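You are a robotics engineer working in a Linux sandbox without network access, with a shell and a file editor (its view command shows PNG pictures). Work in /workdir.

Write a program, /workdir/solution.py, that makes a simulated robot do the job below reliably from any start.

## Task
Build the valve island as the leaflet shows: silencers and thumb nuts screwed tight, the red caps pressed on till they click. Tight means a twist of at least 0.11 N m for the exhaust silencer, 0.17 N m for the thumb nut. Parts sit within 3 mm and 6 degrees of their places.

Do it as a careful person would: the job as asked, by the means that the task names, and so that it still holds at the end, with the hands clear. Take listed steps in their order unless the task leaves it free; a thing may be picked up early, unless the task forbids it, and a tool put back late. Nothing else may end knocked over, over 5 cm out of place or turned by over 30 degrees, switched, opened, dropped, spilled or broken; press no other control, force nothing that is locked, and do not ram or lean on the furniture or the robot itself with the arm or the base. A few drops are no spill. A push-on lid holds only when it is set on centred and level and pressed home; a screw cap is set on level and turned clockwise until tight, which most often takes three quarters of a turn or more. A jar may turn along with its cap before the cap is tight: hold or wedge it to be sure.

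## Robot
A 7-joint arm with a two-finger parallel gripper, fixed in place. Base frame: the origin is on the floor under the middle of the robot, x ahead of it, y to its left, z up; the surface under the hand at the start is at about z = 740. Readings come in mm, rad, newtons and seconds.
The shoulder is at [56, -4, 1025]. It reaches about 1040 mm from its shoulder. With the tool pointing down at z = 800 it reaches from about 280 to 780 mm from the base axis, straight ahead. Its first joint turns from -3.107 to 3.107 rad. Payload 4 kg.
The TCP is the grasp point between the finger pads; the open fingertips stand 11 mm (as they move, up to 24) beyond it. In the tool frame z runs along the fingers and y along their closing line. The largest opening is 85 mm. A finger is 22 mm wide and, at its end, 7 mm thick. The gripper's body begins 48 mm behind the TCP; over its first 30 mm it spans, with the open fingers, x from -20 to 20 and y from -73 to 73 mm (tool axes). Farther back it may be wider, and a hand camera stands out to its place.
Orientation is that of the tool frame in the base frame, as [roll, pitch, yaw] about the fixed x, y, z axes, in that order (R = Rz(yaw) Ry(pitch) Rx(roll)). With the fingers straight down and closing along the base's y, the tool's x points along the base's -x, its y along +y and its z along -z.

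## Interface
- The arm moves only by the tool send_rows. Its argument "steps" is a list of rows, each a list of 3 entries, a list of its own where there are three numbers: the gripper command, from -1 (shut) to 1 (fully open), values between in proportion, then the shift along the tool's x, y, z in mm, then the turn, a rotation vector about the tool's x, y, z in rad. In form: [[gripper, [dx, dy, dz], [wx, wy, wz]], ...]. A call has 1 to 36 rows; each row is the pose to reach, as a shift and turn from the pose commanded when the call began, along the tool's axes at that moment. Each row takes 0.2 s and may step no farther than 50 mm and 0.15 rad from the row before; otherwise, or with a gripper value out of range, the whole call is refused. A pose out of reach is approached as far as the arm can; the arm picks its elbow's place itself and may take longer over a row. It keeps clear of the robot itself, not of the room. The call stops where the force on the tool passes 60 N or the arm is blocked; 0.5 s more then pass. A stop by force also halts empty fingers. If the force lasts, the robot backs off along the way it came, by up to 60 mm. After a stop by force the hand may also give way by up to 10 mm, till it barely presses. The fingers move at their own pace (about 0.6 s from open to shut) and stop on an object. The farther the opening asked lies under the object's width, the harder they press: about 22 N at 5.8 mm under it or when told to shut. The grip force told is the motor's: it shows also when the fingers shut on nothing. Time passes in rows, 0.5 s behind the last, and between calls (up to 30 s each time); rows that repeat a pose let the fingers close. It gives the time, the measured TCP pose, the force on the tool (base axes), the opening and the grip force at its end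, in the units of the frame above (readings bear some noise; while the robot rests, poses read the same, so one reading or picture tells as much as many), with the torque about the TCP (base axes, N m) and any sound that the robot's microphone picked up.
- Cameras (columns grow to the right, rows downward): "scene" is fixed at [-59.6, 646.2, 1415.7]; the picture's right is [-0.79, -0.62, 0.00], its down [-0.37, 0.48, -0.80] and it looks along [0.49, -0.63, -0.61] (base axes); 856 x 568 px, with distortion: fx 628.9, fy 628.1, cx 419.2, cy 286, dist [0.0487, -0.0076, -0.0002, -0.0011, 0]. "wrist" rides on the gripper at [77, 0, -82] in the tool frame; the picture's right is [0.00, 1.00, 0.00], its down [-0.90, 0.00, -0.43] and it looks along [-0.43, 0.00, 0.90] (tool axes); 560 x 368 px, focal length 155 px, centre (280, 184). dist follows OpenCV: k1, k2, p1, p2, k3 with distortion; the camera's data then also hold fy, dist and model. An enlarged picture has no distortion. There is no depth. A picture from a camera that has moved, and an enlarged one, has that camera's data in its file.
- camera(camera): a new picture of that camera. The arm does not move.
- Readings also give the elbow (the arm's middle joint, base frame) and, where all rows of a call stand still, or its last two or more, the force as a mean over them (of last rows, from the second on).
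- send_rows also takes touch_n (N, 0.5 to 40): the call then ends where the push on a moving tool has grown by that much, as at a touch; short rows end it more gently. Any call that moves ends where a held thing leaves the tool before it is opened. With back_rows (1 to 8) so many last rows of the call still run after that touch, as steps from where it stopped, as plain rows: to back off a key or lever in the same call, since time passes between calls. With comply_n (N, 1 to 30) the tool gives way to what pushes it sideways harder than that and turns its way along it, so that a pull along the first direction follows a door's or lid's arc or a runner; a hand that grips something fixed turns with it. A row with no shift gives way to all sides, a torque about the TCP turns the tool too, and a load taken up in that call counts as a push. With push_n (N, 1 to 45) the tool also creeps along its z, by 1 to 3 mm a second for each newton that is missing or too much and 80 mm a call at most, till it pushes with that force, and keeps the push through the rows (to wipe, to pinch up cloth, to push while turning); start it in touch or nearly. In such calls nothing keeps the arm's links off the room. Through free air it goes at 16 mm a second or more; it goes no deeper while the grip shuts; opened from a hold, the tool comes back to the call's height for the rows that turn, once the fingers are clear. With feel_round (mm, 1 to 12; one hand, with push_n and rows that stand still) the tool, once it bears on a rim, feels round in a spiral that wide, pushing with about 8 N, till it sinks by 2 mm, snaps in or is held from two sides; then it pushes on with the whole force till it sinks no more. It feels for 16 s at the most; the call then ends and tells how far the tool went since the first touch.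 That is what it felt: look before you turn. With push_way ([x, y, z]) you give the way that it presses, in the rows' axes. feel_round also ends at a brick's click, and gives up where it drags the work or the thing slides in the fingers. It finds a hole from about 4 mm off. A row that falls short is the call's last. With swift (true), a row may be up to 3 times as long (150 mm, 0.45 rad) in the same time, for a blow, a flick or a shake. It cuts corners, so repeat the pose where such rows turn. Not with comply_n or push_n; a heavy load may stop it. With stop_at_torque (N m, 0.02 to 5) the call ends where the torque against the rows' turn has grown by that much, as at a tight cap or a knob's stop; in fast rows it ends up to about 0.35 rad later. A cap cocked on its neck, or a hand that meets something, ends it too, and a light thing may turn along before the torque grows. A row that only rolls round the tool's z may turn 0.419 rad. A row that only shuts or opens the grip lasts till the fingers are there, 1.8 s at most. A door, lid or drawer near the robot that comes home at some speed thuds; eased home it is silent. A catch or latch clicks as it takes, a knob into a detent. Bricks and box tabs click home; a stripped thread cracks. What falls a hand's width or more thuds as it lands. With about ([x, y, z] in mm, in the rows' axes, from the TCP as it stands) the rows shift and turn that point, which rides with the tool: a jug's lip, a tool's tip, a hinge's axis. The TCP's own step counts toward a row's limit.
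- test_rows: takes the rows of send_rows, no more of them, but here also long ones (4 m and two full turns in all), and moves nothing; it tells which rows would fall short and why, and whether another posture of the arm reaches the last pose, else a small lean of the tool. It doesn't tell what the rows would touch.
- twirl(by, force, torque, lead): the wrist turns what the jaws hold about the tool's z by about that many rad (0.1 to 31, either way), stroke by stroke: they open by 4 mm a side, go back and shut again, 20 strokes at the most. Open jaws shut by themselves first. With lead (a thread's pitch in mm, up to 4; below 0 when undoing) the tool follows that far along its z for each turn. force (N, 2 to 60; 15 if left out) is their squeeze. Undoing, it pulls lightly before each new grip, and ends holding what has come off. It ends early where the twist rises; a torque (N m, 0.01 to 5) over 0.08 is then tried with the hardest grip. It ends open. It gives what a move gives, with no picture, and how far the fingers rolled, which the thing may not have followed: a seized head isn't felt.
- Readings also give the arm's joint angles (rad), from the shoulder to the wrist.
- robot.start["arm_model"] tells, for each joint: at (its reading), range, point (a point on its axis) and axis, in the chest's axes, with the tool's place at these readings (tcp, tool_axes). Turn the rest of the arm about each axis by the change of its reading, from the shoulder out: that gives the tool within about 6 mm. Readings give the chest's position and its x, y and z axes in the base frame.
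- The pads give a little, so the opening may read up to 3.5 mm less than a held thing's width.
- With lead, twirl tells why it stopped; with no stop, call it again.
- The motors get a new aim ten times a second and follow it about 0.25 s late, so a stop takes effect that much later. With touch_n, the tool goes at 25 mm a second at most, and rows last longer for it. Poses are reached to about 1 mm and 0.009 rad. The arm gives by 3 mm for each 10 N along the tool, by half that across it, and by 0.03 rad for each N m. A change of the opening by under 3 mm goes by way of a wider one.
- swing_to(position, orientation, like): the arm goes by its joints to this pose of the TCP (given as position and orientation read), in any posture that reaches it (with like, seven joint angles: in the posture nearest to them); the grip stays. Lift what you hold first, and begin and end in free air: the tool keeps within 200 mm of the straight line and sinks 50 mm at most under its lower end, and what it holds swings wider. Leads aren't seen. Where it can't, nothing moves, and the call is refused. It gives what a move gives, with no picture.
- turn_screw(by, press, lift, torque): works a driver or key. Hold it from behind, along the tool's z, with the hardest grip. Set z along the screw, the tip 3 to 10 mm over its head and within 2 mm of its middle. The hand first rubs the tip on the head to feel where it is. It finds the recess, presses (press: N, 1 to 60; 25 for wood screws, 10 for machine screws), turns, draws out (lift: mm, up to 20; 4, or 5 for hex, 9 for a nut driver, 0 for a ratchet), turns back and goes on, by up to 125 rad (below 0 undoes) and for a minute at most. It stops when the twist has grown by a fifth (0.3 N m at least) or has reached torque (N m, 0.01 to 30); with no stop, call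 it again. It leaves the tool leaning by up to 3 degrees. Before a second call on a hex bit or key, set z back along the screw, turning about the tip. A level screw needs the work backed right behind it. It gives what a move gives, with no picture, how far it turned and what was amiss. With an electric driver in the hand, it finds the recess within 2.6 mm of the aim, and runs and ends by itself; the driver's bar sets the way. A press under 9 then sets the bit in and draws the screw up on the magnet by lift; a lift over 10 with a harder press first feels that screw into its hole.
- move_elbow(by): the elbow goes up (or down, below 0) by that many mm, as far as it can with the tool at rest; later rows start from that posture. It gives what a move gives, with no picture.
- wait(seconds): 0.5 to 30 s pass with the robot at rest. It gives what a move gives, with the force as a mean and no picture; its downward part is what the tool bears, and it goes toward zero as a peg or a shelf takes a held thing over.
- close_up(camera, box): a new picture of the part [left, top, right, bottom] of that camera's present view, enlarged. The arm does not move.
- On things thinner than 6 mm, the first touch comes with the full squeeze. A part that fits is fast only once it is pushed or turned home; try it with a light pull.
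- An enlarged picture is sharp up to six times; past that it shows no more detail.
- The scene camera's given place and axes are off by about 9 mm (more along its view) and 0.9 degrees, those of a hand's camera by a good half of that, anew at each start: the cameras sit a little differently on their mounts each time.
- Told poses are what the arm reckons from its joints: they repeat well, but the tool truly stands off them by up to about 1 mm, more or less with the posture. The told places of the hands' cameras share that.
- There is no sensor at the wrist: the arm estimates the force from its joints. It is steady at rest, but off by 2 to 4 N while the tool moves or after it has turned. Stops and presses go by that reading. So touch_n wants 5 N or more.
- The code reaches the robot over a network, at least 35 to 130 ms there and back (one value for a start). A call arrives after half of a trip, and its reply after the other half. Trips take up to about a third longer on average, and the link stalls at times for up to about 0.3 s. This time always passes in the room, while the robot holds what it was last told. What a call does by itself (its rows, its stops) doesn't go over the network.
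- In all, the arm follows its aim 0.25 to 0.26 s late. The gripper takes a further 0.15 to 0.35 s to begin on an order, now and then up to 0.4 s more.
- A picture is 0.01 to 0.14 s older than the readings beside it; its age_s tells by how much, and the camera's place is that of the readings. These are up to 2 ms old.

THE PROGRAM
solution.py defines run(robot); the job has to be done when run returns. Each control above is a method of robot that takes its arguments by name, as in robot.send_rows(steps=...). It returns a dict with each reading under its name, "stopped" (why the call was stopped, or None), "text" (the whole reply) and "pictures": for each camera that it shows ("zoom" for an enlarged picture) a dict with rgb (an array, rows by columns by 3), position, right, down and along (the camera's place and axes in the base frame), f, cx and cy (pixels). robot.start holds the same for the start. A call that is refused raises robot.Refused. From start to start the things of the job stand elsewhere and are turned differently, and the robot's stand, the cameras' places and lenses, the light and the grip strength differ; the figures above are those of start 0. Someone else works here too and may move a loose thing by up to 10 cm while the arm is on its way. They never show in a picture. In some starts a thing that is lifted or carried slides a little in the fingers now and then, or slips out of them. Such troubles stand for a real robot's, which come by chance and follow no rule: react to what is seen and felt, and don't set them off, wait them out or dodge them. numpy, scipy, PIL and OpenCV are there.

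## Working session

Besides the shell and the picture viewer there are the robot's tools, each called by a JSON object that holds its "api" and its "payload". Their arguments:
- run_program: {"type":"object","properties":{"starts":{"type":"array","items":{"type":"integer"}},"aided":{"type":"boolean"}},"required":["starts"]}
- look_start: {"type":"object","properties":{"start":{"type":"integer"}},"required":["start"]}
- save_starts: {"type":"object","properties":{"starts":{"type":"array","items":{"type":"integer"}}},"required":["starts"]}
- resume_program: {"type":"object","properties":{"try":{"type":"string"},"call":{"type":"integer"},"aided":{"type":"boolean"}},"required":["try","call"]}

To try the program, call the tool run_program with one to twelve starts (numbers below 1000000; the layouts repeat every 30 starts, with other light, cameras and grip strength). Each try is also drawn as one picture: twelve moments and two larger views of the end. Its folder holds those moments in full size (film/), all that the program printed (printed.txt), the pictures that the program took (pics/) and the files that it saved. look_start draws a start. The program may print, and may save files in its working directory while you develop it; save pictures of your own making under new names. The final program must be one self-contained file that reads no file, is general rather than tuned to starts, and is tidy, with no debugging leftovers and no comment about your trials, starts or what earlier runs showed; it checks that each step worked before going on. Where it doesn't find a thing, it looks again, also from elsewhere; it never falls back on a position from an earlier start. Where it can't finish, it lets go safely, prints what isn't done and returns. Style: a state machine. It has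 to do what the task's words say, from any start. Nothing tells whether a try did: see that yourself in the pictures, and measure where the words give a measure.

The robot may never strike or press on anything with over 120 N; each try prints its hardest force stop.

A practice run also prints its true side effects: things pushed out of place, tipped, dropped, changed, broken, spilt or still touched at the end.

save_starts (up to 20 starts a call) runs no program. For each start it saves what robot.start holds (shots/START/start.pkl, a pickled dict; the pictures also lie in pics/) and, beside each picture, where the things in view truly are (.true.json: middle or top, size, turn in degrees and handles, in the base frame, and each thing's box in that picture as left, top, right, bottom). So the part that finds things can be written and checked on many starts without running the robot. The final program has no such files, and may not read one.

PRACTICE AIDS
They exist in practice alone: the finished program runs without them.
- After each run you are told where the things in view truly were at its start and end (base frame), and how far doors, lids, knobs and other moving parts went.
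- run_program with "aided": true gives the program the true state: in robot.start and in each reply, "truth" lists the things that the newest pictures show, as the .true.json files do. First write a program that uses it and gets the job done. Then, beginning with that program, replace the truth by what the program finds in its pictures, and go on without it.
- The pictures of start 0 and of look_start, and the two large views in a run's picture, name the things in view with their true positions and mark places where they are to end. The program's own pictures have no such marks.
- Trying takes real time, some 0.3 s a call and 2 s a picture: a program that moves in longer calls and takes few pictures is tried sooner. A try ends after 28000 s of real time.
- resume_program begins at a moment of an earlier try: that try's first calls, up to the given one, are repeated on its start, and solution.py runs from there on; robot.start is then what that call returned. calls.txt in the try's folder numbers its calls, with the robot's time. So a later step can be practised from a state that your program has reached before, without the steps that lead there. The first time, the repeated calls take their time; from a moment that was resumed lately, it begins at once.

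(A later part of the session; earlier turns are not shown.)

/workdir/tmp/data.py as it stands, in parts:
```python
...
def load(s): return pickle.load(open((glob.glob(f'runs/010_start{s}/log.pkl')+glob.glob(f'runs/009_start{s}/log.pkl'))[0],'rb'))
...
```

```bash
cd /workdir; cat src/g_plan.py; cat tmp/lib.py tmp/data.py; cat tmp/collect.py
```

```text
# ---------------------------------------------------------------- grasps

# Where the pads take a part: the height on its axis and how far the fingertips go past it.
BOX_BITES = [(17, 7), (14, 3), (10, 0)]
BITES = {SILENCER: [(14, 3), (13, 0.5)], NUT: [(13, 4), (11.5, 0.5)], COIL: [(16, 4), (12, 0.5)],
         CAP: [(9, 3), (9, 1.3), (6.5, -0.5)], BAR: [(4, 2), (5, 0)],
         GREEN: BOX_BITES, ORANGE: BOX_BITES, BLOCK: BOX_BITES}
TILTS = np.radians([0, 15, -15, 25, -25, 35, -35, 45, -45, 55, -55, 62, -62])
LEAST_GAP = 1.2
RELEASE = 8.0


class Grasp:
    """A way to hold a part, and the pose to which it is then taken."""

    def __init__(self, part, axis, approach, bite):
        height, depth = bite
        self.part, self.width = part, np.ptp(part.shape.corners @ axis)
        tips = height * Z + depth * approach
        self.hold = pose(tips - fingertip(self.width) * approach,
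                         np.c_[np.cross(axis, approach), axis, approach])
        self.opening = self.goal = None
        self.final = False

    @property
    def tool(self):
        return self.part.place @ self.hold


def closing_axes(part):
    """The lines, in a part's frame, along which the pads can lie flat against it."""
    up = part.place[2, :3]
    if not part.kind.round:
        axes = [axis for axis in (Y, X, Z) if abs(axis @ up) < 0.5
                and np.ptp(part.shape.corners @ axis) < 60]
    elif abs(up[2]) > 0.95:
        axes = [rot(angle * Z) @ X for angle in np.arange(12) * np.pi / 12]
    else:
        axes = [unit(np.cross(Z, up))] + [Z] * (abs(up[2]) < 0.3)
    return [sign * axis for axis in axes for sign in (1, -1)]


class Planner:
    """Chooses grasps, set-down places and ways that keep the hand off everything."""

    def __init__(self, arm, bench):
        self.arm, self.bench = arm, bench

    def crowding(self, tool, gaps, part=None):
        """A cost for the hand being near things at these openings; infinite if it touches."""
        cost = 0.0
        for gap in gaps:
            hand = hand_shape(round(gap))
            room = self.bench.clearances(hand, tool, but=part)
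            if min(room.min(), hand.heights(tool)[0] - self.bench.level) < LEAST_GAP:
                return np.inf
            cost = max(cost, np.sum(ramp(room, 7, 0) ** 2))
        return cost

    def pick_cost(self, grasp):
        """A cost for taking a part so; it also sets how wide the fingers come."""
        tool, part = grasp.tool, grasp.part
        if not self.arm.reaches(tool) or not self.arm.reaches(tool @ shift(z=-60)):
            return np.inf
        costs = {}
        for spare, extra in ((13, 0.0), (7, 0.25)):
            opening = grasp.width + spare
            if gap_between(hand_shape(round(opening)), tool, part.shape, part.place) > LEAST_GAP:
                costs[opening] = extra + self.crowding(tool, (opening, grasp.width), part)
                if costs[opening] < 0.25:
                    break
        grasp.opening = min(costs, key=costs.get, default=None)
        return costs.get(grasp.opening, np.inf)

    def turning(self, tool):
        """A small cost for turning the hand from where it is, and far round."""
        return (0.08 * abs(self.arm.spin(tool) - self.arm.spin(self.arm.aim))
                + 0.06 * abs(self.arm.spin(tool)))

    def seat_for(self, grasp, seat):
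        """The cheapest (cost, pose) of a held part on its seat; round ones may be turned."""
        kind = grasp.part.kind
        turns = [turn(k * np.pi / 12 * Z) for k in range(24)] if kind.round else [
            twin for twin in kind.twins if twin[2, 2] > 0]
        options = []
        for goal in (seat @ change for change in turns):
            tool = goal @ grasp.hold
            if self.arm.reaches(tool):
                options.append((0.1 * abs(self.arm.spin(tool)), goal))
        best = (np.inf, None)
        for cost, goal in sorted(options, key=lambda option: option[0]):
            if cost < best[0]:
                cost += self.crowding(goal @ grasp.hold, (grasp.width + RELEASE,), grasp.part)
                best = min(best, (cost, goal), key=lambda option: option[0])
        return best

    def direct(self, part, seat):
        """A grasp from straight above that can take a standing part to its seat, or None."""
        if not part.upright:
            return None
        grasps = [(0.3 * k, Grasp(part, axis, -Z, bite))
                  for k, bite in enumerate(BITES[part.kind][:1 + (part.kind is CAP)])
                  for axis in closing_axes(part) if part.kind.round or abs(axis[1]) > 0.9]
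        best = (np.inf, None)
        for cost, grasp in sorted(((cost + self.turning(grasp.tool), grasp)
                                   for cost, grasp in grasps), key=lambda option: option[0]):
            if cost < best[0]:
                cost += self.pick_cost(grasp)
            if cost < best[0]:
                _, grasp.goal = self.seat_for(grasp, seat)
                grasp.final = True
                best = best if grasp.goal is None else (cost, grasp)
        return best[1]

    def free_spots(self, part):
        """Points of open bench within easy reach, the handiest first."""
        spots = [self.bench.at(x, y) for x in range(-200, 440, 30)
                 for y in (-160, -125, -90, 90, 125, 160)]
        spots = [spot for spot in spots if 300 < norm(self.arm.outward(spot)) < 630]
        room = np.min([thing.shape.distance(apply(inverse(thing.place), np.add(spots, 5 * Z)))
                       for thing in self.bench.things(but=part)], axis=0)
        ways = norm(np.subtract(spots, part.middle)) + norm(np.subtract(spots, self.bench.at(0, 0)))
        return [spots[k] for k in np.argsort(ways - 8 * np.minimum(room, 70)) if room[k] > 40]

    def ways_to_lie(self, grasp):
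        """The (cost, orientation) in which a held part can be set down, best upright."""
        part, axis = grasp.part, grasp.hold[:3, 1]
        ups = [(rest @ twin)[2, :3] for rest in part.kind.rests for twin in part.kind.twins]
        if part.kind.round:
            level = unit(np.cross(Z, axis)) if abs(axis[2]) < 0.5 else unit(part.place[2, :3] * (1, 1, 0))
            ups = [up[2] * Z + sign * norm(up[:2]) * level for up in ups for sign in (1, -1)]
        for up in ups:
            lying = Thing(part.kind, turn(bend(up, Z)))
            standing = lying.place[2, 2]
            if abs(up @ axis) < 0.1 and standing > min(part.place[2, 2], 0.9) - 0.1:
                place = pose(rotation=part.place[:3, :3] @ rot(bend(up, part.place[2, :3])))
                tilt = np.arccos(np.clip(-(place @ grasp.hold)[2, 2], -1, 1))
                same = standing < part.place[2, 2] + 0.2
                if tilt < 1.15:
                    yield tilt + (0 if lying.upright else 2.5 + 2 * same), place

    def set_down_for(self, grasp, orientation, spots):
        """The cheapest (cost, pose) on the bench for a held part in an orientation."""
        shape = grasp.part.shape
        base = pose(-apply(orientation, shape.middle) * (1, 1, 0)
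                    - shape.heights(orientation)[0] * Z) @ orientation
        fall = max(LEAST_GAP + 0.5 - hand_shape(round(grasp.width)).heights(base @ grasp.hold)[0], 0)
        if fall > (0.5 if grasp.part.kind in (SILENCER, NUT) else 5):
            return np.inf, None
        for spot in spots[:12]:
            goals = [pose(spot + fall * Z, rot(k * np.pi / 8 * Z)) @ base for k in range(16)]
            for goal in sorted(goals, key=lambda goal: abs(self.arm.spin(goal @ grasp.hold))):
                tool = goal @ grasp.hold
                if (self.arm.reaches(tool) and self.arm.reaches(tool @ shift(z=-80))
                        and self.bench.clearances(shape, goal, but=grasp.part).min() > 15
                        and self.crowding(tool, (grasp.width + 14,), grasp.part) < 0.05):
                    return 0.1 * fall, goal
        return np.inf, None

    def restage(self, part):
        """A grasp that sets a part down in the open, upright if it can be, or None."""
        options, spots = [], self.free_spots(part)
        for axis, tilt, (k, bite) in product(closing_axes(part), TILTS,
                                             enumerate(BITES[part.kind])):
            down = -part.place[2, :3]
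            approach = rot(tilt * axis) @ unit(down - axis * (down @ axis))
            if abs(axis[2]) > 0.9:
                bite = (part.shape.middle[2], bite[1])
            grasp = Grasp(part, axis, approach, bite)
            if self.arm.reaches(grasp.tool):
                options += [(abs(tilt) + 0.15 * k + self.turning(grasp.tool) + cost, grasp, lie)
                            for cost, lie in self.ways_to_lie(grasp)]
        best, picks = (np.inf, None), {}
        for cost, grasp, lie in sorted(options, key=lambda option: option[0]):
            if cost < best[0]:
                if grasp not in picks:
                    picks[grasp] = self.pick_cost(grasp)
                cost += picks[grasp]
            if cost < best[0]:
                extra, goal = self.set_down_for(grasp, lie, spots)
                if cost + extra < best[0]:
                    best, grasp.goal = (cost + extra, grasp), goal
        return best[1]

    # ways

    def sight(self, eye, point, yaw):
        """A tool pose with the camera as near as it can be to eye, and point in its picture."""
        level = pointing_down((0, 0, 0), yaw)
        inward = -unit(self.arm.outward(point))
        for rise, pull in product((0, 40, 100, 200), (0, 20, -20, 40, -40, -80, *range(60, 520, 20))):
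            place = eye + rise * Z + pull * inward
            tool = turn(bend(level[:3, :3] @ unit(Z - 0.2 * X), unit(point - place))) @ level
            tool[:3, 3] = place - tool[:3, :3] @ CAMERA_MOUNT[:3, 3]
            if self.arm.reaches(tool) and self.room(tool, FULL_GAP, None) > 20:
                return tool
        raise Trouble("no place to look from")

    def above(self, point, height, yaw=None):
        """A tool pose that looks down on a point."""
        yaw = heading(self.arm.outward(point)) if yaw is None else yaw
        return self.sight(point + height * (Z + 0.2 * rot(yaw * Z)[:, 0]), point, yaw)

    def bodies(self, tool, gap, held):
        yield hand_shape(round(gap)), tool
        if held:
            yield held.part.shape, tool @ inverse(held.hold)

    def room(self, tool, gap, held):
        return min(self.bench.clearances(*body).min() for body in self.bodies(tool, gap, held))

    def raised(self, tool, gap, held, height, backwards):
        """The tool lifted, straight up or along its own axis, till all is above a height."""
        lowest = min(shape.heights(place)[0] for shape, place in self.bodies(tool, gap, held))
        way = -tool[:3, 2] if backwards else Z
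        return pose(way / way[2] * max(self.bench.level + height - lowest, 0)) @ tool

    def way(self, target, held):
        """Poses that lead up, over all things, and down to a target."""
        arm, gap = self.arm, held.width if held else max(self.arm.gap, self.arm.opening)
        for height, backwards in product((80, 112, 150, 210, 290), (True, False)):
            up, over = (self.raised(tool, gap, held, height, backwards)
                        for tool in (arm.aim, target))
            across = arm.swing(up, over, finer=3)
            lift = arm.line(arm.aim, up, 10)
            start = self.room(arm.aim, gap, held)
            if (all(self.room(tool, gap, held) > 9 for tool in across)
                    and all(self.room(tool, gap, held) > min(start, 3) - 0.5 for tool in lift)):
                rise = arm.line(arm.aim, up, 25) + [up] if len(lift) > 1 else []
                sink = [over] + arm.line(over, target, 25) if over[2, 3] > target[2, 3] + 1 else []
                return rise + arm.swing(up if rise else arm.aim, over if sink else target) + sink
        raise Trouble("no free way")


import glob
exec(''.join(open(f).read() for f in sorted(glob.glob('src/[a-z]_*.py'))))
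exec(open('tmp/data.py').read())
import time
def draw(view,things,up=1,gamma=.75,im=None,col=(0,255,255),shown=True):
    if im is None: im=cv2.resize((255*np.clip(view.rgb/255,0,1)**gamma).astype(np.uint8),None,fx=up,fy=up,interpolation=cv2.INTER_CUBIC)
    for sh,pl in things:
        t=Trace(sh,pl,view); ok=view.shows(t.points) if shown else np.ones(len(t.points),bool)
        d=t.steps@pl[:3,:3].T*.3
        for a,b in zip(view.project((t.points-d)[ok]),view.project((t.points+d)[ok])):
            if abs(a).max()<3000 and abs(b).max()<3000: cv2.line(im,tuple((((a+.5)*up-.5)*16).astype(int).tolist()),tuple((((b+.5)*up-.5)*16).astype(int).tolist()),col,1,cv2.LINE_AA,4)
    return im
import pickle,glob,json,numpy as np,cv2
np.set_printoptions(precision=2,suppress=True,linewidth=200)
def load(s): return pickle.load(open((glob.glob(f'runs/010_start{s}/log.pkl')+glob.glob(f'runs/009_start{s}/log.pkl'))[0],'rb'))
def truth(s): return json.load(open(glob.glob(f'shots/{s}/pics/*wrist*.true.json')[0]))['things']
def save(ims,f='tmp/a.png',cols=3):
    h=max(i.shape[0] for i in ims);w=max(i.shape[1] for i in ims); M=np.zeros((h*((len(ims)+cols-1)//cols),w*cols,3),np.uint8)
    for k,i in enumerate(ims):
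        if i.ndim==2: i=np.dstack([i]*3)
        M[k//cols*h:k//cols*h+i.shape[0],k%cols*w:k%cols*w+i.shape[1]]=np.clip(i,0,255)
    cv2.imwrite(f,M[...,::-1])
import pickle,time
def template(angle,step):
    c=np.arange(-100,100.01,0.5); xs,ys=np.meshgrid(c,c)
    x=xs*np.cos(angle)+ys*np.sin(angle); y=-xs*np.sin(angle)+ys*np.cos(angle)
    px=abs((x+17.5)%35-17.5); inside=abs(x)<87.5
    frame=(px<14)&(abs(y)<30)&~((px<10.5)&(abs(y)<26.5)); ring=(np.hypot(px,(y+7)%14-7)<4.4)&(abs(y)<21)
    t=(inside&(frame|ring)).astype(np.float32); m=((abs(x)<92)&(abs(y)<34)).astype(np.float32)
    k=int(step*2); t=cv2.GaussianBlur(t,(0,0),3.5)[::k,::k]; m=m[::k,::k]
    t=(t-t[m>0].mean())*m
    return t/np.sqrt((t**2).sum()),m
def cands(view):
    step=2.5
    grey=np.log(view.rgb[...,1].astype(np.float32)+10)
    plan,ok=view.plan(grey,shift(z=773),(-400,1100),(-900,1100),step)
    plan=(plan-cv2.GaussianBlur(plan,(0,0),6))*ok
    best=(0,)
    for a in np.radians(np.arange(0,180,4)):
        t,m=template(a,step)
        s=-cv2.matchTemplate(plan,t,cv2.TM_CCORR)/np.sqrt(np.maximum(cv2.matchTemplate(plan**2,m,cv2.TM_CCORR),0)+2)
        _,v,_,(i,j)=cv2.minMaxLoc(s)
        if v>best[0]: best=(round(v,2),-300+i*step,-800+j*step,a)
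    return best
def run(robot):
    t0=time.time(); print('begin',t0%10000)
    a=Arm(robot); log=[]
    def look(tag,p=None,z=1):
        if p is None: pic=robot.camera(camera='wrist')['pictures']['wrist']
        else:
            local = apply(inverse(a.tool @ CAMERA_MOUNT), p); half = WRIST_PICTURE / 2 / z
            m = np.clip(local[:2] / max(local[2], 1.0) * WRIST_FOCAL + WRIST_PICTURE / 2, half, WRIST_PICTURE - half)
            pic=robot.close_up(camera='wrist',box=[int(round(v)) for v in (*(m-half),*(m+half))])['pictures']['zoom']
        log.append((tag,pic,a.gap)); return a.seen(pic)
    def go(T):
        for k in range(40):
            if a.posture(T) is not None: break
            d=T[:3,3]-a.shoulder; d[2]=0; T=pose(-10*d/norm(d))@T
        ok=a.follow(a.swing(a.aim,T)+[T])
        e=inverse(T)@a.tool
        if not ok: print(ok,k,a.stopped,e[:3,3].round(1))
        a.raise_elbow()
    log.append(('start',robot.start['pictures']['wrist'],85)); log.append(('scene',robot.start['pictures']['scene'],85))
    _,x,y,ang=cands(View(robot.start['pictures']['wrist']))
    M=pose((x,y,771))@turn((ang-np.pi)*Z); yaw=ang-np.pi
    O=M[:3,3]
    def aim_at(yaw,tilt,side,dist):
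        T=pointing_down((0,0,0),yaw)@turn(tilt*Y)@turn(side*X)
        eye=O+dist*(-T[:3,2]*0.97+T[:3,0]*0.1)
        T[:3,3]=eye-T[:3,:3]@CAMERA_MOUNT[:3,3]
        return T
    first=np.sign(a.joints[6])
    for dy,tilt,side,dist in((first*1.57,0,0,260),(first*1.57,.35,0,220),(0,0,.3,220),(0,0,-.3,220),(-first*1.57,-.3,0,230)):
        go(aim_at(yaw+np.pi/2+dy,tilt,side,dist)); look('cal',O,2.3)
    for x in (-370,0,370):
        go(pointing_down(apply(M,(x,0,280)),yaw+np.pi/2)); look('wide')
        for y in (-60,190): look('tile',apply(M,(x,y,-31)),2.2)
    seen={}
    for th in robot.start['truth'] if 'truth' in robot.start else []:
        p=np.array(th['centre']); m=apply(inverse(M),p)
        if m[1]<130 and a.radius(p)<690 and (th['name'] not in seen or th['tilt']): seen[th['name']]=(m[0],p)
    for name,(mx,p) in sorted(seen.items(),key=lambda k:-k[1][0]):
        y=a.azimuth(p)
        go(pointing_down((p[0],p[1],900),y)); look('hover '+name,p,2)
        go(pointing_down((p[0],p[1],850),y)); look('low '+name,p,4 if name!='clamp bar' else 1.2)
        go(pointing_down((p[0],p[1],900),y))
    pickle.dump(log,open('log.pkl','wb'))
    print('end',time.time()%10000,time.time()-t0,a.reply['clock'])
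```

View /workdir/start0/pics/000_scene.png

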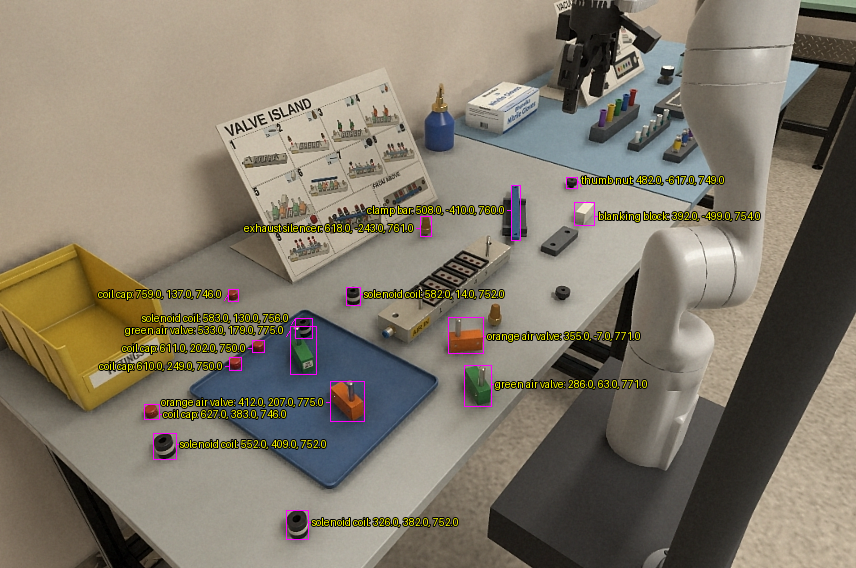

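```bash
cd /workdir; cat tmp/t_cal.py; cat tmp/t_det.py; ls tmp runs; python3 -c "
import json,glob
t=json.load(open(glob.glob('shots/0/pics/*wrist*.true.json')[0]))
print(t.keys())
for x in t['things']: print(x)
" | cut -c1-260; ls shots
```

```text
exec(open('tmp/lib.py').read())
out={}
for s in range(16):
    L=load(s); t=time.time()
    m,M=spot_manifold(View(L[0][1],gap=85),np.array([400,100,771.]),800,np.radians(np.arange(0,180,4)),2.5); t1=time.time()-t
    V=[View(p,gap=g) for t_,p,g in L if t_=='cal']
    T=[trace_rings(v,M) for v in V]
    C,M,res=calibrate([t for t in T if t]); M=facing_front(M,V)
    px=V[0].rgb.reshape(-1,3); k=np.ptp(px,axis=1)<.3*px.max(1); tint=np.median(px[k]/px[k].mean(1)[:,None],0)
    print(s,round(m,2),[t and round(float(np.mean(t.found * (abs(t.offsets) < 0.8))),2) for t in T],C[:3,3],rotvec(C)*1000,M[:3,3],'%.2f'%np.degrees(heading(M[:,0])),'%.2f'%res,tint,'%.1f %.1f'%(t1,time.time()-t))
    out[s]=(C,M,tint)
pickle.dump(out,open('tmp/cal.pkl','wb'))
for s in range(16):
    C,M,tint=out[s]; L=load(s)
    V=[View(p,C,tint) for t_,p,g in L if t_ in('cal','tile')]
    tip=fingertip(85); P=Shape(box((-11,11),(42.5,50),(tip-37.5,tip)),box((-11,11),(-50,-42.5),(tip-37.5,tip)))
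    v=View(L[7][1],C,tint); r=inverse(v.tool)@refine(P,v.tool,[v],(1,1,1,0,0,0),v.tool[:3,:3],(3,2,1,.6))
    V=[View(p,C,tint,g) for t_,p,g in L if t_ in('cal',)]
    o=[]
    for at in PORTS:
        q=inverse(M)@refine(Shape(spot(6,0)),M@shift(*at),V,(1,1,0,0,0,0),M[:3,:3]); o.append(q[:2,3])
    for at in STUDS:
        q=inverse(M)@refine(Shape(lathe((3,2),(3,43),(2.3,44),sides=16)),M@shift(*at),V,(1,1,1,0,0,0),M[:3,:3]); o.append(q[:3,3])
    print(s,r[:3,3],*o)
exec(open('tmp/lib.py').read())
import sys
cal=pickle.load(open('tmp/cal.pkl','rb')); ims=[]
NM={'green valve':'green air valve','orange valve':'orange air valve','silencer':'exhaust silencer','coil':'solenoid coil','red cap':'coil cap'}
for s in map(int,sys.argv[1:]):
    C,M,tint=cal[s]; L=load(s); TR=truth(s); zb=M[2,3]-31; t0=time.time(); print('start',s)
    for tag,p,g in L:
        if tag!='tile': continue
        v=View(p,C,tint,g).behind([Thing(MANIFOLD,M)]); mid=v.on_level(v.eye+v.rays(np.array([280.,184])),zb+12)
        th=[]; o=[]
        for col,pt in blobs(v,mid,380,BLOB_SIZES):
            m=apply(inverse(M),pt)
            if not(-610<m[0]<590 and -232<m[1]<225) or not v.behind(th).shows(np.array([[*v.on_level(pt,zb+1)]]))[0]: continue
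            on=-460<m[0]<-218 and -150<m[1]<152
            r=identify(v,pt,[k for k in PARTS+[HOLDER,REST] if k.colour==col],zb+4*on)
            if r is None: continue
            d=[(norm(r.middle[:2]-t['centre'][:2]),t) for t in TR if t['name']==NM.get(r.kind.name,r.kind.name)]
            e,t=min(d,key=lambda a:a[0]) if d else (99,None)
            o.append('%s %.2f%s%s'%(r.kind.name[:5],r.mark,'' if r.place[2,2]>.9 else 'L','(%.0f)'%e if e<15 else '?'))
            if e<15 and r.kind in(GREEN,ORANGE) and abs(wrap(heading(r.place[:,0])-np.radians(t['yaw'])))>.06: o[-1]+='YAW'
            if r.mark>.55: th.append(r)
        print('  ',', '.join(o))
        ims.append(draw(v,[(t.shape,t.place) for t in th]))
    print('  %.1fs'%(time.time()-t0))
save(ims[:12])
runs:
002_start0
003_start0
004_start0
005_start0
006_start0
007_start0
008_start0
009_start1
009_start2
009_start3
009_start4
010_start0
010_start10
010_start11
010_start12
010_start13
010_start14
010_start15
010_start5
010_start6
010_start7
010_start8
010_start9

tmp:
a.png
b.png
ba.py
ba0.pkl
c.png
cal.pkl
collect.py
d.png
data.py
l1.py
lib.py
ls.py
ls2.py
ls3.py
meas.py
meas2.py
meas3.py
t_cal.py
t_det.py
t_dim.py
t_man.py
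t_sc.py
dict_keys(['time_s', 'things'])
{'name': 'green air valve', 'centre': [286.0, 63.0, 771.0], 'size': [20.0, 52.0, 62.0], 'yaw': 58.0, 'tilt': 0, 'foot_top_z': [740.0, 802.0], 'box': [413, 105, 455, 130]}
{'name': 'solenoid coil', 'centre': [583.0, 130.0, 756.0], 'size': [23.0, 23.0, 25.0], 'yaw': 28.0, 'tilt': 0, 'foot_top_z': [744.0, 769.0], 'box': [406, 212, 419, 223]}
{'name': 'green air valve', 'centre': [533.0, 179.0, 775.0], 'size': [20.0, 52.0, 62.0], 'yaw': -114.0, 'tilt': 0, 'foot_top_z': [744.0, 806.0], 'box': [422, 195, 448, 218]}
{'name': 'solenoid coil', 'centre': [552.0, 409.0, 752.0], 'size': [23.0, 23.0, 25.0], 'yaw': -54.0, 'tilt': 0, 'foot_top_z': [740.0, 765.0], 'box': [493, 203, 511, 213]}
{'name': 'orange air valve', 'centre': [412.0, 207.0, 775.0], 'size': [20.0, 52.0, 62.0], 'yaw': 79.0, 'tilt': 0, 'foot_top_z': [744.0, 806.0], 'box': [449, 157, 489, 178]}
{'name': 'solenoid coil', 'centre': [582.0, 14.0, 752.0], 'size': [23.0, 23.0, 25.0], 'yaw': 86.0, 'tilt': 0, 'foot_top_z': [740.0, 765.0], 'box': [370, 211, 381, 222]}
{'name': 'orange air valve', 'centre': [355.0, -7.0, 771.0], 'size': [20.0, 52.0, 62.0], 'yaw': -43.0, 'tilt': 0, 'foot_top_z': [740.0, 802.0], 'box': [379, 136, 408, 157]}
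{'name': 'solenoid coil', 'centre': [326.0, 382.0, 752.0], 'size': [23.0, 23.0, 25.0], 'yaw': -115.0, 'tilt': 0, 'foot_top_z': [740.0, 765.0], 'box': [533, 129, 559, 139]}
{'name': 'blanking block', 'centre': [392.0, -499.0, 754.0], 'size': [20.0, 52.0, 28.0], 'yaw': 6.0, 'tilt': 0, 'foot_top_z': [740.0, 768.0], 'box': [192, 156, 217, 167]}
{'name': 'clamp bar', 'centre': [508.0, -410.0, 760.0], 'size': [224.0, 16.0, 8.0], 'yaw': -59.0, 'tilt': 0, 'foot_top_z': [756.0, 764.0], 'box': [217, 179, 275, 214]}
{'name': 'coil cap', 'centre': [611.0, 202.0, 750.0], 'size': [17.0, 17.0, 13.0], 'yaw': -82.0, 'tilt': 0, 'foot_top_z': [744.0, 757.0], 'box': [424, 220, 433, 226]}
{'name': 'coil cap', 'centre': [610.0, 249.0, 750.0], 'size': [17.0, 17.0, 13.0], 'yaw': 105.0, 'tilt': 0, 'foot_top_z': [744.0, 757.0], 'box': [439, 219, 447, 225]}
{'name': 'coil cap', 'centre': [759.0, 137.0, 746.0], 'size': [17.0, 17.0, 13.0], 'yaw': 176.0, 'tilt': 0, 'foot_top_z': [740.0, 753.0]}
{'name': 'coil cap', 'centre': [627.0, 383.0, 746.0], 'size': [17.0, 17.0, 13.0], 'yaw': -83.0, 'tilt': 0, 'foot_top_z': [740.0, 753.0], 'box': [474, 222, 483, 228]}
{'name': 'exhaust silencer', 'centre': [618.0, -243.0, 761.0], 'size': [22.0, 22.0, 42.0], 'yaw': -159.0, 'tilt': 0, 'foot_top_z': [740.0, 782.0], 'box': [293, 223, 300, 234]}
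{'name': 'thumb nut', 'centre': [482.0, -617.0, 749.0], 'size': [25.0, 25.0, 18.0], 'yaw': -120.0, 'tilt': 0, 'foot_top_z': [740.0, 758.0], 'box': [166, 186, 177, 195]}
0
1
10
11
12
13
14
15
16
17
18
19
2
3
4
5
6
7
8
9
```

```bash
cd /workdir; cat runs/007_start0/printed.txt | cut -c1-330 | head -90; echo ------; cat runs/008_start0/printed.txt | cut -c1-330 | head -90
```

```text
   fine [ 0.14 -0.72 -0.28] [ 0.0036 -0.004  -0.002 ]
   fine [-0.56  0.78  0.12] [ 0.0036 -0.004  -0.002 ]
   fine [ 0.04 -0.12  0.02] [ 0.0036 -0.002  -0.002 ]
     clock: 16.2 | position: [349.2, -84.4, 774.6] | orientation: [-3.14, -0.004, 0.002] | contact_force: [3.6, 0.1, -2.2] | mean force: [3.51, 0.17, -2.13] | moment: [-0.21, 0.97, -0.25] | finger_gap: 22.0 | finger_force: 21.7
T [472.666   27.6303 805.165 ]
   fine [0.17 0.03 0.27] [-0.0004 -0.002   0.    ]
     clock: 24.0 | position: [472.4, 27.4, 800.8] | orientation: [3.142, 0.002, 0.0] | contact_force: [0.8, 0.5, 0.2] | moment: [-0.09, 0.13, -0.03] | finger_gap: 22.0 | finger_force: 21.8 | stopped in row 7: the force on the tool changed by as much as was asked; the commanded pose now lies on the row's line, as far along as the
     clock: 26.2 | position: [472.4, 27.4, 800.7] | orientation: [3.142, 0.0, 0.0] | contact_force: [-0.5, 0.2, 4.7] | mean force: [-0.61, 0.27, 5.37] | moment: [-0.07, 0.14, -0.04] | finger_gap: 22.0 | finger_force: 22.5
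     clock: 87.9 | position: [473.2, 27.2, 798.6] | orientation: [3.138, 0.003, 2.613] | contact_force: [-4.7, 0.7, 1.9] | mean force: [-4.73, 0.63, 1.93] | moment: [0.15, -1.28, 0.25] | finger_gap: 33.8 | finger_force: 0.0 | fingers rolled: 16.232 | strokes: 6
     clock: 113.1 | position: [473.0, 27.7, 798.7] | orientation: [-3.138, 0.007, -2.304] | contact_force: [-2.3, 0.6, 1.0] | mean force: [-2.34, 0.4, 0.98] | moment: [0.1, -0.53, 0.22] | finger_gap: 33.4 | finger_force: 0.0 | fingers rolled: 2.496 | strokes: 3 | stopped: the twist at the wrist rose to the torque asked for
   fine [0.5  0.1  1.12] [-0.0016 -0.002   0.003 ]
   fine [0.3  0.1  0.02] [-0.0016 -0.002   0.003 ]
   fine [0.3  0.1  0.12] [-0.0016 -0.002   0.003 ]
     clock: 128.6 | position: [618.6, -242.5, 775.6] | orientation: [-3.14, 0.002, -0.003] | contact_force: [0.0, -0.4, 0.7] | mean force: [-0.08, -0.31, 0.55] | moment: [0.08, -0.03, -0.03] | finger_gap: 21.7 | finger_force: 21.9
T [ 473.394  -252.3687  805.165 ]
   fine [ 0.59 -0.07  1.17] [-0.0016 -0.002   0.003 ]
   fine [-0.11 -0.97 -0.23] [-0.0016 -0.002   0.003 ]
   fine [0.29 0.43 0.07] [-0.0016 -0.002   0.003 ]
     clock: 138.5 | position: [473.6, -252.7, 804.5] | orientation: [-3.14, 0.002, -0.003] | contact_force: [-0.3, 0.8, 0.9] | moment: [-0.18, 0.03, -0.02] | finger_gap: 21.7 | finger_force: 22.0 | stopped in row 6: the force on the tool changed by as much as was asked; the commanded pose now lies on the row's line, as far along
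     clock: 140.7 | position: [473.4, -252.4, 801.7] | orientation: [-3.14, 0.002, -0.002] | contact_force: [-2.1, 1.7, 7.0] | mean force: [-1.38, 1.43, 4.3] | moment: [-0.13, -0.02, -0.01] | finger_gap: 21.7 | finger_force: 22.2
     clock: 203.2 | position: [473.9, -252.9, 798.5] | orientation: [-3.135, 0.002, 2.085] | contact_force: [-5.8, 0.2, 2.9] | mean force: [-5.72, 0.25, 2.8] | moment: [0.35, -1.46, 0.39] | finger_gap: 33.4 | finger_force: 0.1 | fingers rolled: 16.755 | strokes: 6
     clock: 262.7 | position: [473.9, -252.9, 799.3] | orientation: [-3.141, 0.0, 2.088] | contact_force: [-4.7, 0.3, 2.8] | mean force: [-5.05, 0.32, 2.78] | moment: [0.2, -1.4, 0.17] | finger_gap: 32.7 | finger_force: 0.1 | fingers rolled: 9.617 | strokes: 5
     clock: 304.7 | position: [474.6, -252.5, 799.7] | orientation: [-3.138, 0.005, -2.728] | contact_force: [-2.6, 0.6, 2.3] | mean force: [-2.61, 0.56, 2.37] | moment: [-0.04, -0.73, 0.17] | finger_gap: 33.1 | finger_force: 0.1 | fingers rolled: 4.608 | strokes: 4 | stopped: it turns too hard, or the strokes slip, at about 0.2
   fine [ 0.4  -0.3  -0.18] [-0.0014  0.0016  0.0003]
   fine [-1.    0.   -0.48] [-0.0014  0.0016  0.0003]
   fine [ 0.2  -0.3   0.62] [-0.0014  0.0016  0.0003]
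     clock: 323.4 | position: [286.1, 62.8, 771.0] | orientation: [-3.14, 0.002, 1.012] | contact_force: [-0.9, 0.2, 1.0] | mean force: [-0.79, 0.15, 1.05] | moment: [0.07, -0.27, -0.02] | finger_gap: 52.1 | finger_force: 21.5
T [464.848  -42.3902 800.5694]
   fine [0.55 0.01 0.17] [-0.002  -0.0006 -0.0022]
   fine [-0.55 -0.69 -0.73] [-0.002   0.0016 -0.0022]
   fine [-0.35  0.71 -0.33] [-0.002   0.0016 -0.0022]
     clock: 337.0 | position: [464.9, -42.0, 801.9] | orientation: [3.141, 0.002, -1.566] | contact_force: [-0.1, -0.2, 1.2] | moment: [0.0, -0.01, -0.12] | finger_gap: 52.1 | finger_force: 22.0 | stopped in row 7: the force on the tool changed by as much as was asked; the commanded pose now lies on the row's line, as far along 
   fine [-0.2   0.2   0.82] [ 0.0018 -0.001   0.0048]
     clock: 353.2 | position: [412.6, 206.8, 774.1] | orientation: [-3.14, 0.002, 1.375] | contact_force: [0.3, 0.4, -0.3] | mean force: [0.31, 0.38, -0.07] | moment: [-0.03, 0.01, -0.26] | finger_gap: 52.1 | finger_force: 22.0
T [464.939  -77.3901 800.5694]
   fine [ 0.14  0.31 -0.33] [-0.002   0.0004  0.0058]
   fine [ 0.04  0.31 -0.53] [-0.002   0.0004  0.0078]
   fine [ 0.14 -0.29  0.37] [0.     0.0016 0.0058]
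     clock: 367.4 | position: [465.6, -77.3, 807.0] | orientation: [3.142, 0.002, -1.574] | contact_force: [0.7, 0.0, 0.8] | moment: [-0.03, 0.14, 0.0] | finger_gap: 52.1 | finger_force: 22.0 | stopped in row 4: the force on the tool changed by as much as was asked; the commanded pose now lies on the row's line, as far along as 
   fine [ 0.3   0.4  -0.98] [ 0.0014  0.0022 -0.0003]
   fine [-0.5  -0.3  -0.08] [ 0.0014  0.0022 -0.0003]
   fine [ 0.3   0.5  -0.28] [ 0.0014  0.0022 -0.0003]
     clock: 382.5 | position: [391.9, -498.6, 770.0] | orientation: [3.14, 0.0, 0.103] | contact_force: [2.6, 0.2, -0.1] | mean force: [2.6, 0.17, 0.0] | moment: [-0.06, 0.47, -0.13] | finger_gap: 52.1 | finger_force: 22.0
T [ 465.03   -112.39    800.5694]
   fine [ 0.63 -0.19 -0.13] [ 0.004  -0.0036 -0.0042]
   fine [ 0.53 -0.19 -0.23] [ 0.004  -0.0036 -0.0042]
   fine [0.13 0.81 0.17] [ 0.004  -0.0036 -0.0042]
     clock: 393.7 | position: [466.3, -112.0, 803.9] | orientation: [3.138, -0.004, -1.564] | contact_force: [-0.9, -0.3, 1.3] | moment: [0.05, -0.06, 0.07] | finger_gap: 52.1 | finger_force: 21.9 | stopped in row 6: the force on the tool changed by as much as was asked; the commanded pose now lies on the row's line, as far alon
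------
   fine [ 0.8  -0.1  -0.38] [ 0.0012 -0.0023 -0.0017]
   fine [-0.4  -0.1   0.62] [ 0.0012 -0.0023 -0.0017]
   fine [ 0.9  -0.2  -0.78] [ 0.0012 -0.0023 -0.0037]
     clock: 411.7 | position: [533.3, 178.8, 774.4] | orientation: [3.138, -0.002, -1.988] | contact_force: [-0.3, 1.2, 0.4] | mean force: [-0.22, 1.2, 0.5] | moment: [-0.15, -0.08, 0.01] | finger_gap: 52.1 | finger_force: 22.1
T [ 465.121  -147.3899  801.4194]
   fine [ 0.62 -0.59  0.42] [ 0.     -0.0036  0.0048]
   fine [ 0.22  0.31 -0.68] [ 0.     -0.0036  0.0048]
   fine [-0.08  0.41  0.72] [ 0.     -0.0036  0.0048]
     clock: 422.7 | position: [465.4, -148.2, 801.1] | orientation: [3.14, 0.0, -1.566] | contact_force: [0.8, -0.6, 0.8] | moment: [-0.04, 0.15, 0.12] | finger_gap: 52.1 | finger_force: 22.5 | stopped in row 7: the force on the tool changed by as much as was asked; the commanded pose now lies on the row's line, as far along as 
     clock: 439.9 | position: [465.1, -147.7, 800.6] | orientation: [-3.138, -0.001, -1.567] | contact_force: [3.8, 0.1, 5.6] | mean force: [1.5, -1.58, 6.67] | moment: [-0.24, 0.05, 0.03] | finger_gap: 52.1 | finger_force: 21.5 | the tool went since the first touch: [-0.2, 0.2, -0.6]
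   fine [ 0.2  -0.6   0.12] [-0.0001 -0.0054  0.0035]
   fine [-0.3   0.2   0.12] [-0.0001 -0.0054  0.0035]
   fine [-0.3   0.2   0.12] [-0.0016 -0.004   0.0035]
     clock: 454.9 | position: [353.8, -7.0, 771.0] | orientation: [3.14, 0.004, -0.754] | contact_force: [2.0, -0.1, -1.1] | mean force: [1.7, -0.06, -0.76] | moment: [-0.07, 0.33, 0.01] | finger_gap: 52.1 | finger_force: 21.3
T [ 465.212  -182.3898  801.4194]
   fine [-0.39 -0.79  0.82] [-0.002   0.0016 -0.0012]
   fine [ 0.31 -0.49 -0.58] [-0.002  -0.0004 -0.0012]
   fine [ 0.01  0.11 -0.28] [-0.002   0.0016 -0.0012]
     clock: 464.2 | position: [465.3, -182.2, 808.7] | orientation: [-3.14, 0.002, -1.567] | contact_force: [1.1, -0.7, 0.8] | moment: [0.18, 0.07, 0.06] | finger_gap: 52.1 | finger_force: 21.7 | stopped in row 4: the force on the tool changed by as much as was asked; the commanded pose now lies on the row's line, as far along a
     clock: 481.3 | position: [465.2, -182.3, 808.3] | orientation: [-3.138, 0.004, -1.557] | contact_force: [4.7, 4.4, 7.1] | mean force: [2.37, 1.7, 7.44] | moment: [0.03, 0.16, -0.13] | finger_gap: 52.1 | finger_force: 21.6 | the tool went since the first touch: [0.0, -0.1, -0.3]
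   fine [0.9  0.3  0.64] [-0.0002  0.0003  0.005 ]
   fine [ 0.3   0.9  -0.06] [-0.0002  0.0003  0.005 ]
   fine [ 0.   -0.8  -0.36] [-0.0002  0.0003  0.005 ]
     clock: 495.9 | position: [508.8, -409.7, 782.2] | orientation: [3.142, 0.0, -1.026] | contact_force: [1.4, 0.2, -0.4] | mean force: [1.47, 0.31, -0.51] | moment: [-0.08, 0.36, 0.06] | finger_gap: 16.0 | finger_force: 22.2
T [ 451.03   -112.4264  825.2362]
   fine [ 0.03  1.17 -0.16] [ 0.     -0.0006  0.0008]
   fine [ 0.33 -0.63  0.24] [ 0.     -0.0006  0.0008]
   fine [ 0.33 -0.63  0.24] [ 0.     -0.0016  0.0008]
     clock: 509.1 | position: [451.8, -113.1, 825.2] | orientation: [3.141, 0.0, -1.569] | contact_force: [-0.8, 0.4, 1.1] | moment: [-0.11, 0.01, 0.08] | finger_gap: 16.0 | finger_force: 21.5 | stopped in row 13: the force on the tool changed by as much as was asked; the commanded pose now lies on the row's line, as far along a
     clock: 516.7 | position: [450.4, -112.2, 824.8] | orientation: [-3.123, -0.005, -1.562] | contact_force: [-0.5, 0.9, -0.4] | mean force: [-1.31, 1.75, 7.09] | moment: [-0.15, -0.07, -0.05] | finger_gap: 16.0 | finger_force: 22.0 | the tool went since the first touch: [-1.4, 1.2, -0.4] | stopped in row 8: it sank and bears a
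real 161.6463680267334
   fine [ 0.5   0.2  -0.16] [0.0006 0.002  0.002 ]
   fine [ 0.5   0.2  -0.26] [0.0006 0.002  0.002 ]
   fine [-1.    0.3   0.74] [0.0006 0.002  0.002 ]
     clock: 531.3 | position: [295.9, -221.5, 773.4] | orientation: [3.141, -0.002, -0.002] | contact_force: [0.0, 1.0, 0.5] | mean force: [0.01, 0.98, 0.47] | moment: [-0.32, 0.27, 0.04] | finger_gap: 24.3 | finger_force: 21.5
T [450.7674 -11.4267 847.8446]
   fine [ 1.27  0.07 -0.26] [0.0006 0.002  0.002 ]
   fine [-0.63  0.47  0.54] [0.0006 0.002  0.002 ]
   fine [-0.13 -0.53  0.24] [0.0006 0.002  0.002 ]
     clock: 541.3 | position: [451.4, -11.7, 846.3] | orientation: [3.141, -0.002, -0.002] | contact_force: [-0.6, 0.6, 0.2] | moment: [-0.15, -0.03, -0.05] | finger_gap: 24.3 | finger_force: 21.9 | stopped in row 6: the force on the tool changed by as much as was asked; the commanded pose now lies on the row's line, as far alon
     clock: 543.5 | position: [451.4, -11.7, 846.3] | orientation: [3.141, -0.002, -0.002] | contact_force: [-2.3, 0.7, 6.6] | mean force: [-2.09, 0.74, 5.94] | moment: [-0.13, 0.01, -0.02] | finger_gap: 24.3 | finger_force: 21.8
     clock: 560.2 | position: [451.2, -11.4, 844.7] | orientation: [-3.138, -0.005, -0.014] | contact_force: [1.7, 0.4, 7.4] | mean force: [0.21, -0.58, 7.66] | moment: [-0.01, 0.02, -0.06] | finger_gap: 23.9 | finger_force: 22.0 | the tool went since the first touch: [-0.1, -0.1, -1.5]
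     clock: 623.3 | position: [451.2, -11.5, 842.6] | orientation: [3.14, 0.007, 2.442] | contact_force: [-5.7, 1.2, 2.4] | mean force: [-5.72, 1.11, 2.27] | moment: [0.22, -1.42, 0.37] | finger_gap: 37.6 | finger_force: 0.0 | fingers rolled: 16.406 | strokes: 6
real 346.0473988056183
     clock: 695.8 | position: [451.0, -11.2, 840.4] | orientation: [-3.131, 0.014, 2.433] | contact_force: [-5.0, 0.5, 2.9] | mean force: [-5.23, 0.48, 2.97] | moment: [0.17, -1.36, 0.58] | finger_gap: 37.6 | finger_force: 0.0 | fingers rolled: 15.708 | strokes: 6
real 458.7442626953125
     clock: 767.9 | position: [450.9, -11.2, 838.5] | orientation: [-3.124, 0.002, 2.426] | contact_force: [-5.1, 0.8, 1.6] | mean force: [-5.22, 0.8, 1.61] | moment: [0.17, -1.36, 0.3] | finger_gap: 37.6 | finger_force: 0.1 | fingers rolled: 15.708 | strokes: 6
real 566.9271116256714
     clock: 845.3 | position: [449.9, -11.2, 839.0] | orientation: [-3.14, -0.031, -1.761] | contact_force: [-0.5, 0.3, -0.3] | mean force: [-0.52, 0.38, -0.4] | moment: [0.12, -0.27, 0.2] | finger_gap: 36.9 | finger_force: 0.0 | fingers rolled: 13.282 | strokes: 7 | stopped: the twist at the wrist rose to the torque asked for
real 699.0790560245514
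     clock: 857.6 | position: [479.1, -613.2, 770.1] | orientation: [-3.141, -0.304, -0.971] | contact_force: [-0.7, 0.4, 0.5] | mean force: [-0.69, 0.37, 0.44] | moment: [0.06, -0.22, 0.16] | finger_gap: 24.7 | finger_force: 21.9
     clock: 867.9 | position: [295.2, -218.5, 770.2] | orientation: [-3.14, -0.298, -0.97] | contact_force: [0.0, -0.1, -0.5] | moment: [0.02, -0.02, 0.03] | finger_gap: 24.7 | finger_force: 21.1 | stopped in row 6: the force on the tool changed by as much as was asked; the commanded pose now lies on the row's line, as far along
   fine [ 1.1  -0.3   0.24] [-0.0016  0.      0.002 ]
   fine [-0.4  -0.3   0.24] [-0.0016  0.      0.002 ]
   fine [ 0.2   0.1  -0.16] [-0.0016  0.      0.002 ]
     clock: 885.3 | position: [297.0, -222.0, 773.4] | orientation: [-3.14, 0.0, -0.002] | contact_force: [-1.2, 0.6, 1.0] | mean force: [-1.15, 0.67, 1.01] | moment: [-0.16, -0.19, 0.11] | finger_gap: 24.7 | finger_force: 21.5
T [ 451.2926 -213.4261  847.8446]
   fine [  0.49   1.17 -10.76] [0.0026 0.003  0.001 ]
   fine [-0.01  1.87 -7.06] [-0.0006  0.004   0.002 ]
   fine [-0.11  1.27 -4.36] [-0.0016  0.004  -0.    ]
     clock: 894.1 | position: [450.7, -206.0, 836.0] | orientation: [-3.136, 0.002, -0.004] | contact_force: [0.5, -3.1, 3.0] | moment: [0.14, -0.01, -0.01] | finger_gap: 45.2 | finger_force: 7.1 | heard: thud | stopped in row 1: the force on the tool changed by as much as was asked; the commanded pose now lies on the row's line
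     clock: 896.3 | position: [451.6, -206.5, 833.2] | orientation: [-3.14, 0.0, -0.002] | contact_force: [0.6, -3.9, 4.8] | mean force: [0.49, -3.23, 4.22] | moment: [0.13, 0.0, -0.01] | finger_gap: 44.5 | finger_force: 6.8
     clock: 902.3 | position: [452.7, -208.0, 827.8] | orientation: [3.138, 0.002, -0.03] | contact_force: [0.2, 0.5, 4.7] | mean force: [0.7, -2.2, 7.04] | moment: [-0.06, -0.03, -0.06] | finger_gap: 44.8 | finger_force: 4.4 | the tool went since the first touch: [1.3, -1.2, -5.3] | stopped in row 8: it sank and bears again, or
     clock: 921.9 | position: [446.7, -229.0, 823.0] | orientation: [3.133, -0.012, -1.161] | contact_force: [0.7, -2.3, -0.8] | mean force: [0.59, -2.1, -0.86] | moment: [0.08, -0.13, 0.09] | finger_gap: 0.0 | finger_force: 17.4 | fingers rolled: 1.047 | strokes: 2 | stopped: the grip shut on nothing
real 794.0196454524994
   fine [-0.4  -0.1   0.16] [ 0.0056 -0.      0.005 ]
   fine [-0.5  -0.1  -0.04] [ 0.0056 -0.      0.005 ]
   fine [0.3  0.3  0.16] [ 0.0056 -0.      0.005 ]
     clock: 936.2 | position: [581.5, 14.0, 776.2] | orientation: [3.136, 0.0, -0.005] | contact_force: [0.7, 0.3, 0.1] | mean force: [0.71, 0.38, 0.11] | moment: [-0.14, 0.07, 0.08] | finger_gap: 22.8 | finger_force: 21.9
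T [478.848  -42.3538 834.9627]
   fine [ 0.05 -0.45  0.66] [ 0.003  -0.0006  0.0028]
   fine [-0.75  0.05 -0.44] [ 0.002  -0.0006  0.0028]
   fine [ 0.25  0.05 -0.04] [ 0.002  -0.0006  0.0028]
     clock: 946.0 | position: [478.8, -42.8, 869.0] | orientation: [3.141, -0.003, -1.571] | contact_force: [-0.7, 0.2, 0.1] | moment: [-0.06, -0.22, -0.07] | finger_gap: 22.8 | finger_force: 21.4 | stopped in row 6: the force on the tool changed by as much as was asked; the commanded pose now lies on the row's line, as far alon
     clock: 952.8 | position: [476.5, -41.4, 834.6] | orientation: [-3.136, -0.007, -1.57] | contact_force: [0.0, 0.1, -0.2] | mean force: [-0.19, -0.18, 4.45] | moment: [-0.17, -0.14, -0.04] | finger_gap: 22.8 | finger_force: 22.3 | the tool went since the first touch: [-2.6, 1.3, -34.2] | stopped in row 8: it sank and bears ag
   fine [-0.6   0.8   0.36] [0.0036 0.002  0.    ]
   fine [ 0.   -0.2   0.16] [0.0036 0.002  0.    ]
     clock: 964.8 | position: [583.1, 130.5, 779.9] | orientation: [3.138, -0.002, 0.0] | contact_force: [1.3, -0.7, -1.2] | mean force: [1.37, -0.63, -1.13] | moment: [0.04, 0.03, 0.04] | finger_gap: 22.8 | finger_force: 22.0
T [478.939  -77.3537 834.9627]
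   fine [ 0.04  0.25 -0.14] [ 0.002   0.0016 -0.0022]
     clock: 972.0 | position: [479.5, -77.9, 868.8] | orientation: [-3.141, -0.002, -1.566] | contact_force: [-0.3, 0.5, 0.9] | moment: [-0.14, 0.06, -0.02] | finger_gap: 22.8 | finger_force: 21.9 | stopped in row 6: the force on the tool changed by as much as was asked; the commanded pose now lies on the row's line, as far alon
     clock: 978.8 | position: [476.5, -75.8, 834.6] | orientation: [-3.134, -0.004, -1.566] | contact_force: [0.9, 0.5, 0.7] | mean force: [-0.03, 0.82, 4.69] | moment: [-0.08, 0.21, -0.21] | finger_gap: 22.8 | finger_force: 21.5 | the tool went since the first touch: [-3.0, 1.8, -34.1] | stopped in row 8: it sank and bears agai
   fine [ 0.1   0.8  -0.09] [ 0.0006 -0.002   0.002 ]
   fine [ 0.   -1.    0.91] [ 0.0006 -0.002  -0.    ]
   fine [ 0.    0.8  -0.19] [ 0.0006 -0.      0.002 ]
     clock: 994.8 | position: [611.4, 203.0, 775.4] | orientation: [3.141, 0.002, -0.002] | contact_force: [1.6, 0.4, 1.0] | mean force: [1.46, 0.48, 0.52] | moment: [-0.12, 0.29, -0.12] | finger_gap: 16.7 | finger_force: 21.5
T [478.848  -42.3538 854.2103]
   fine [-0.15  0.45  0.31] [ 0.002  -0.0036 -0.0022]
   fine [-0.15  0.45  0.31] [ 0.002  -0.0036 -0.0022]
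   fine [ 0.35 -0.45 -0.79] [ 0.002  -0.0036 -0.0022]
```

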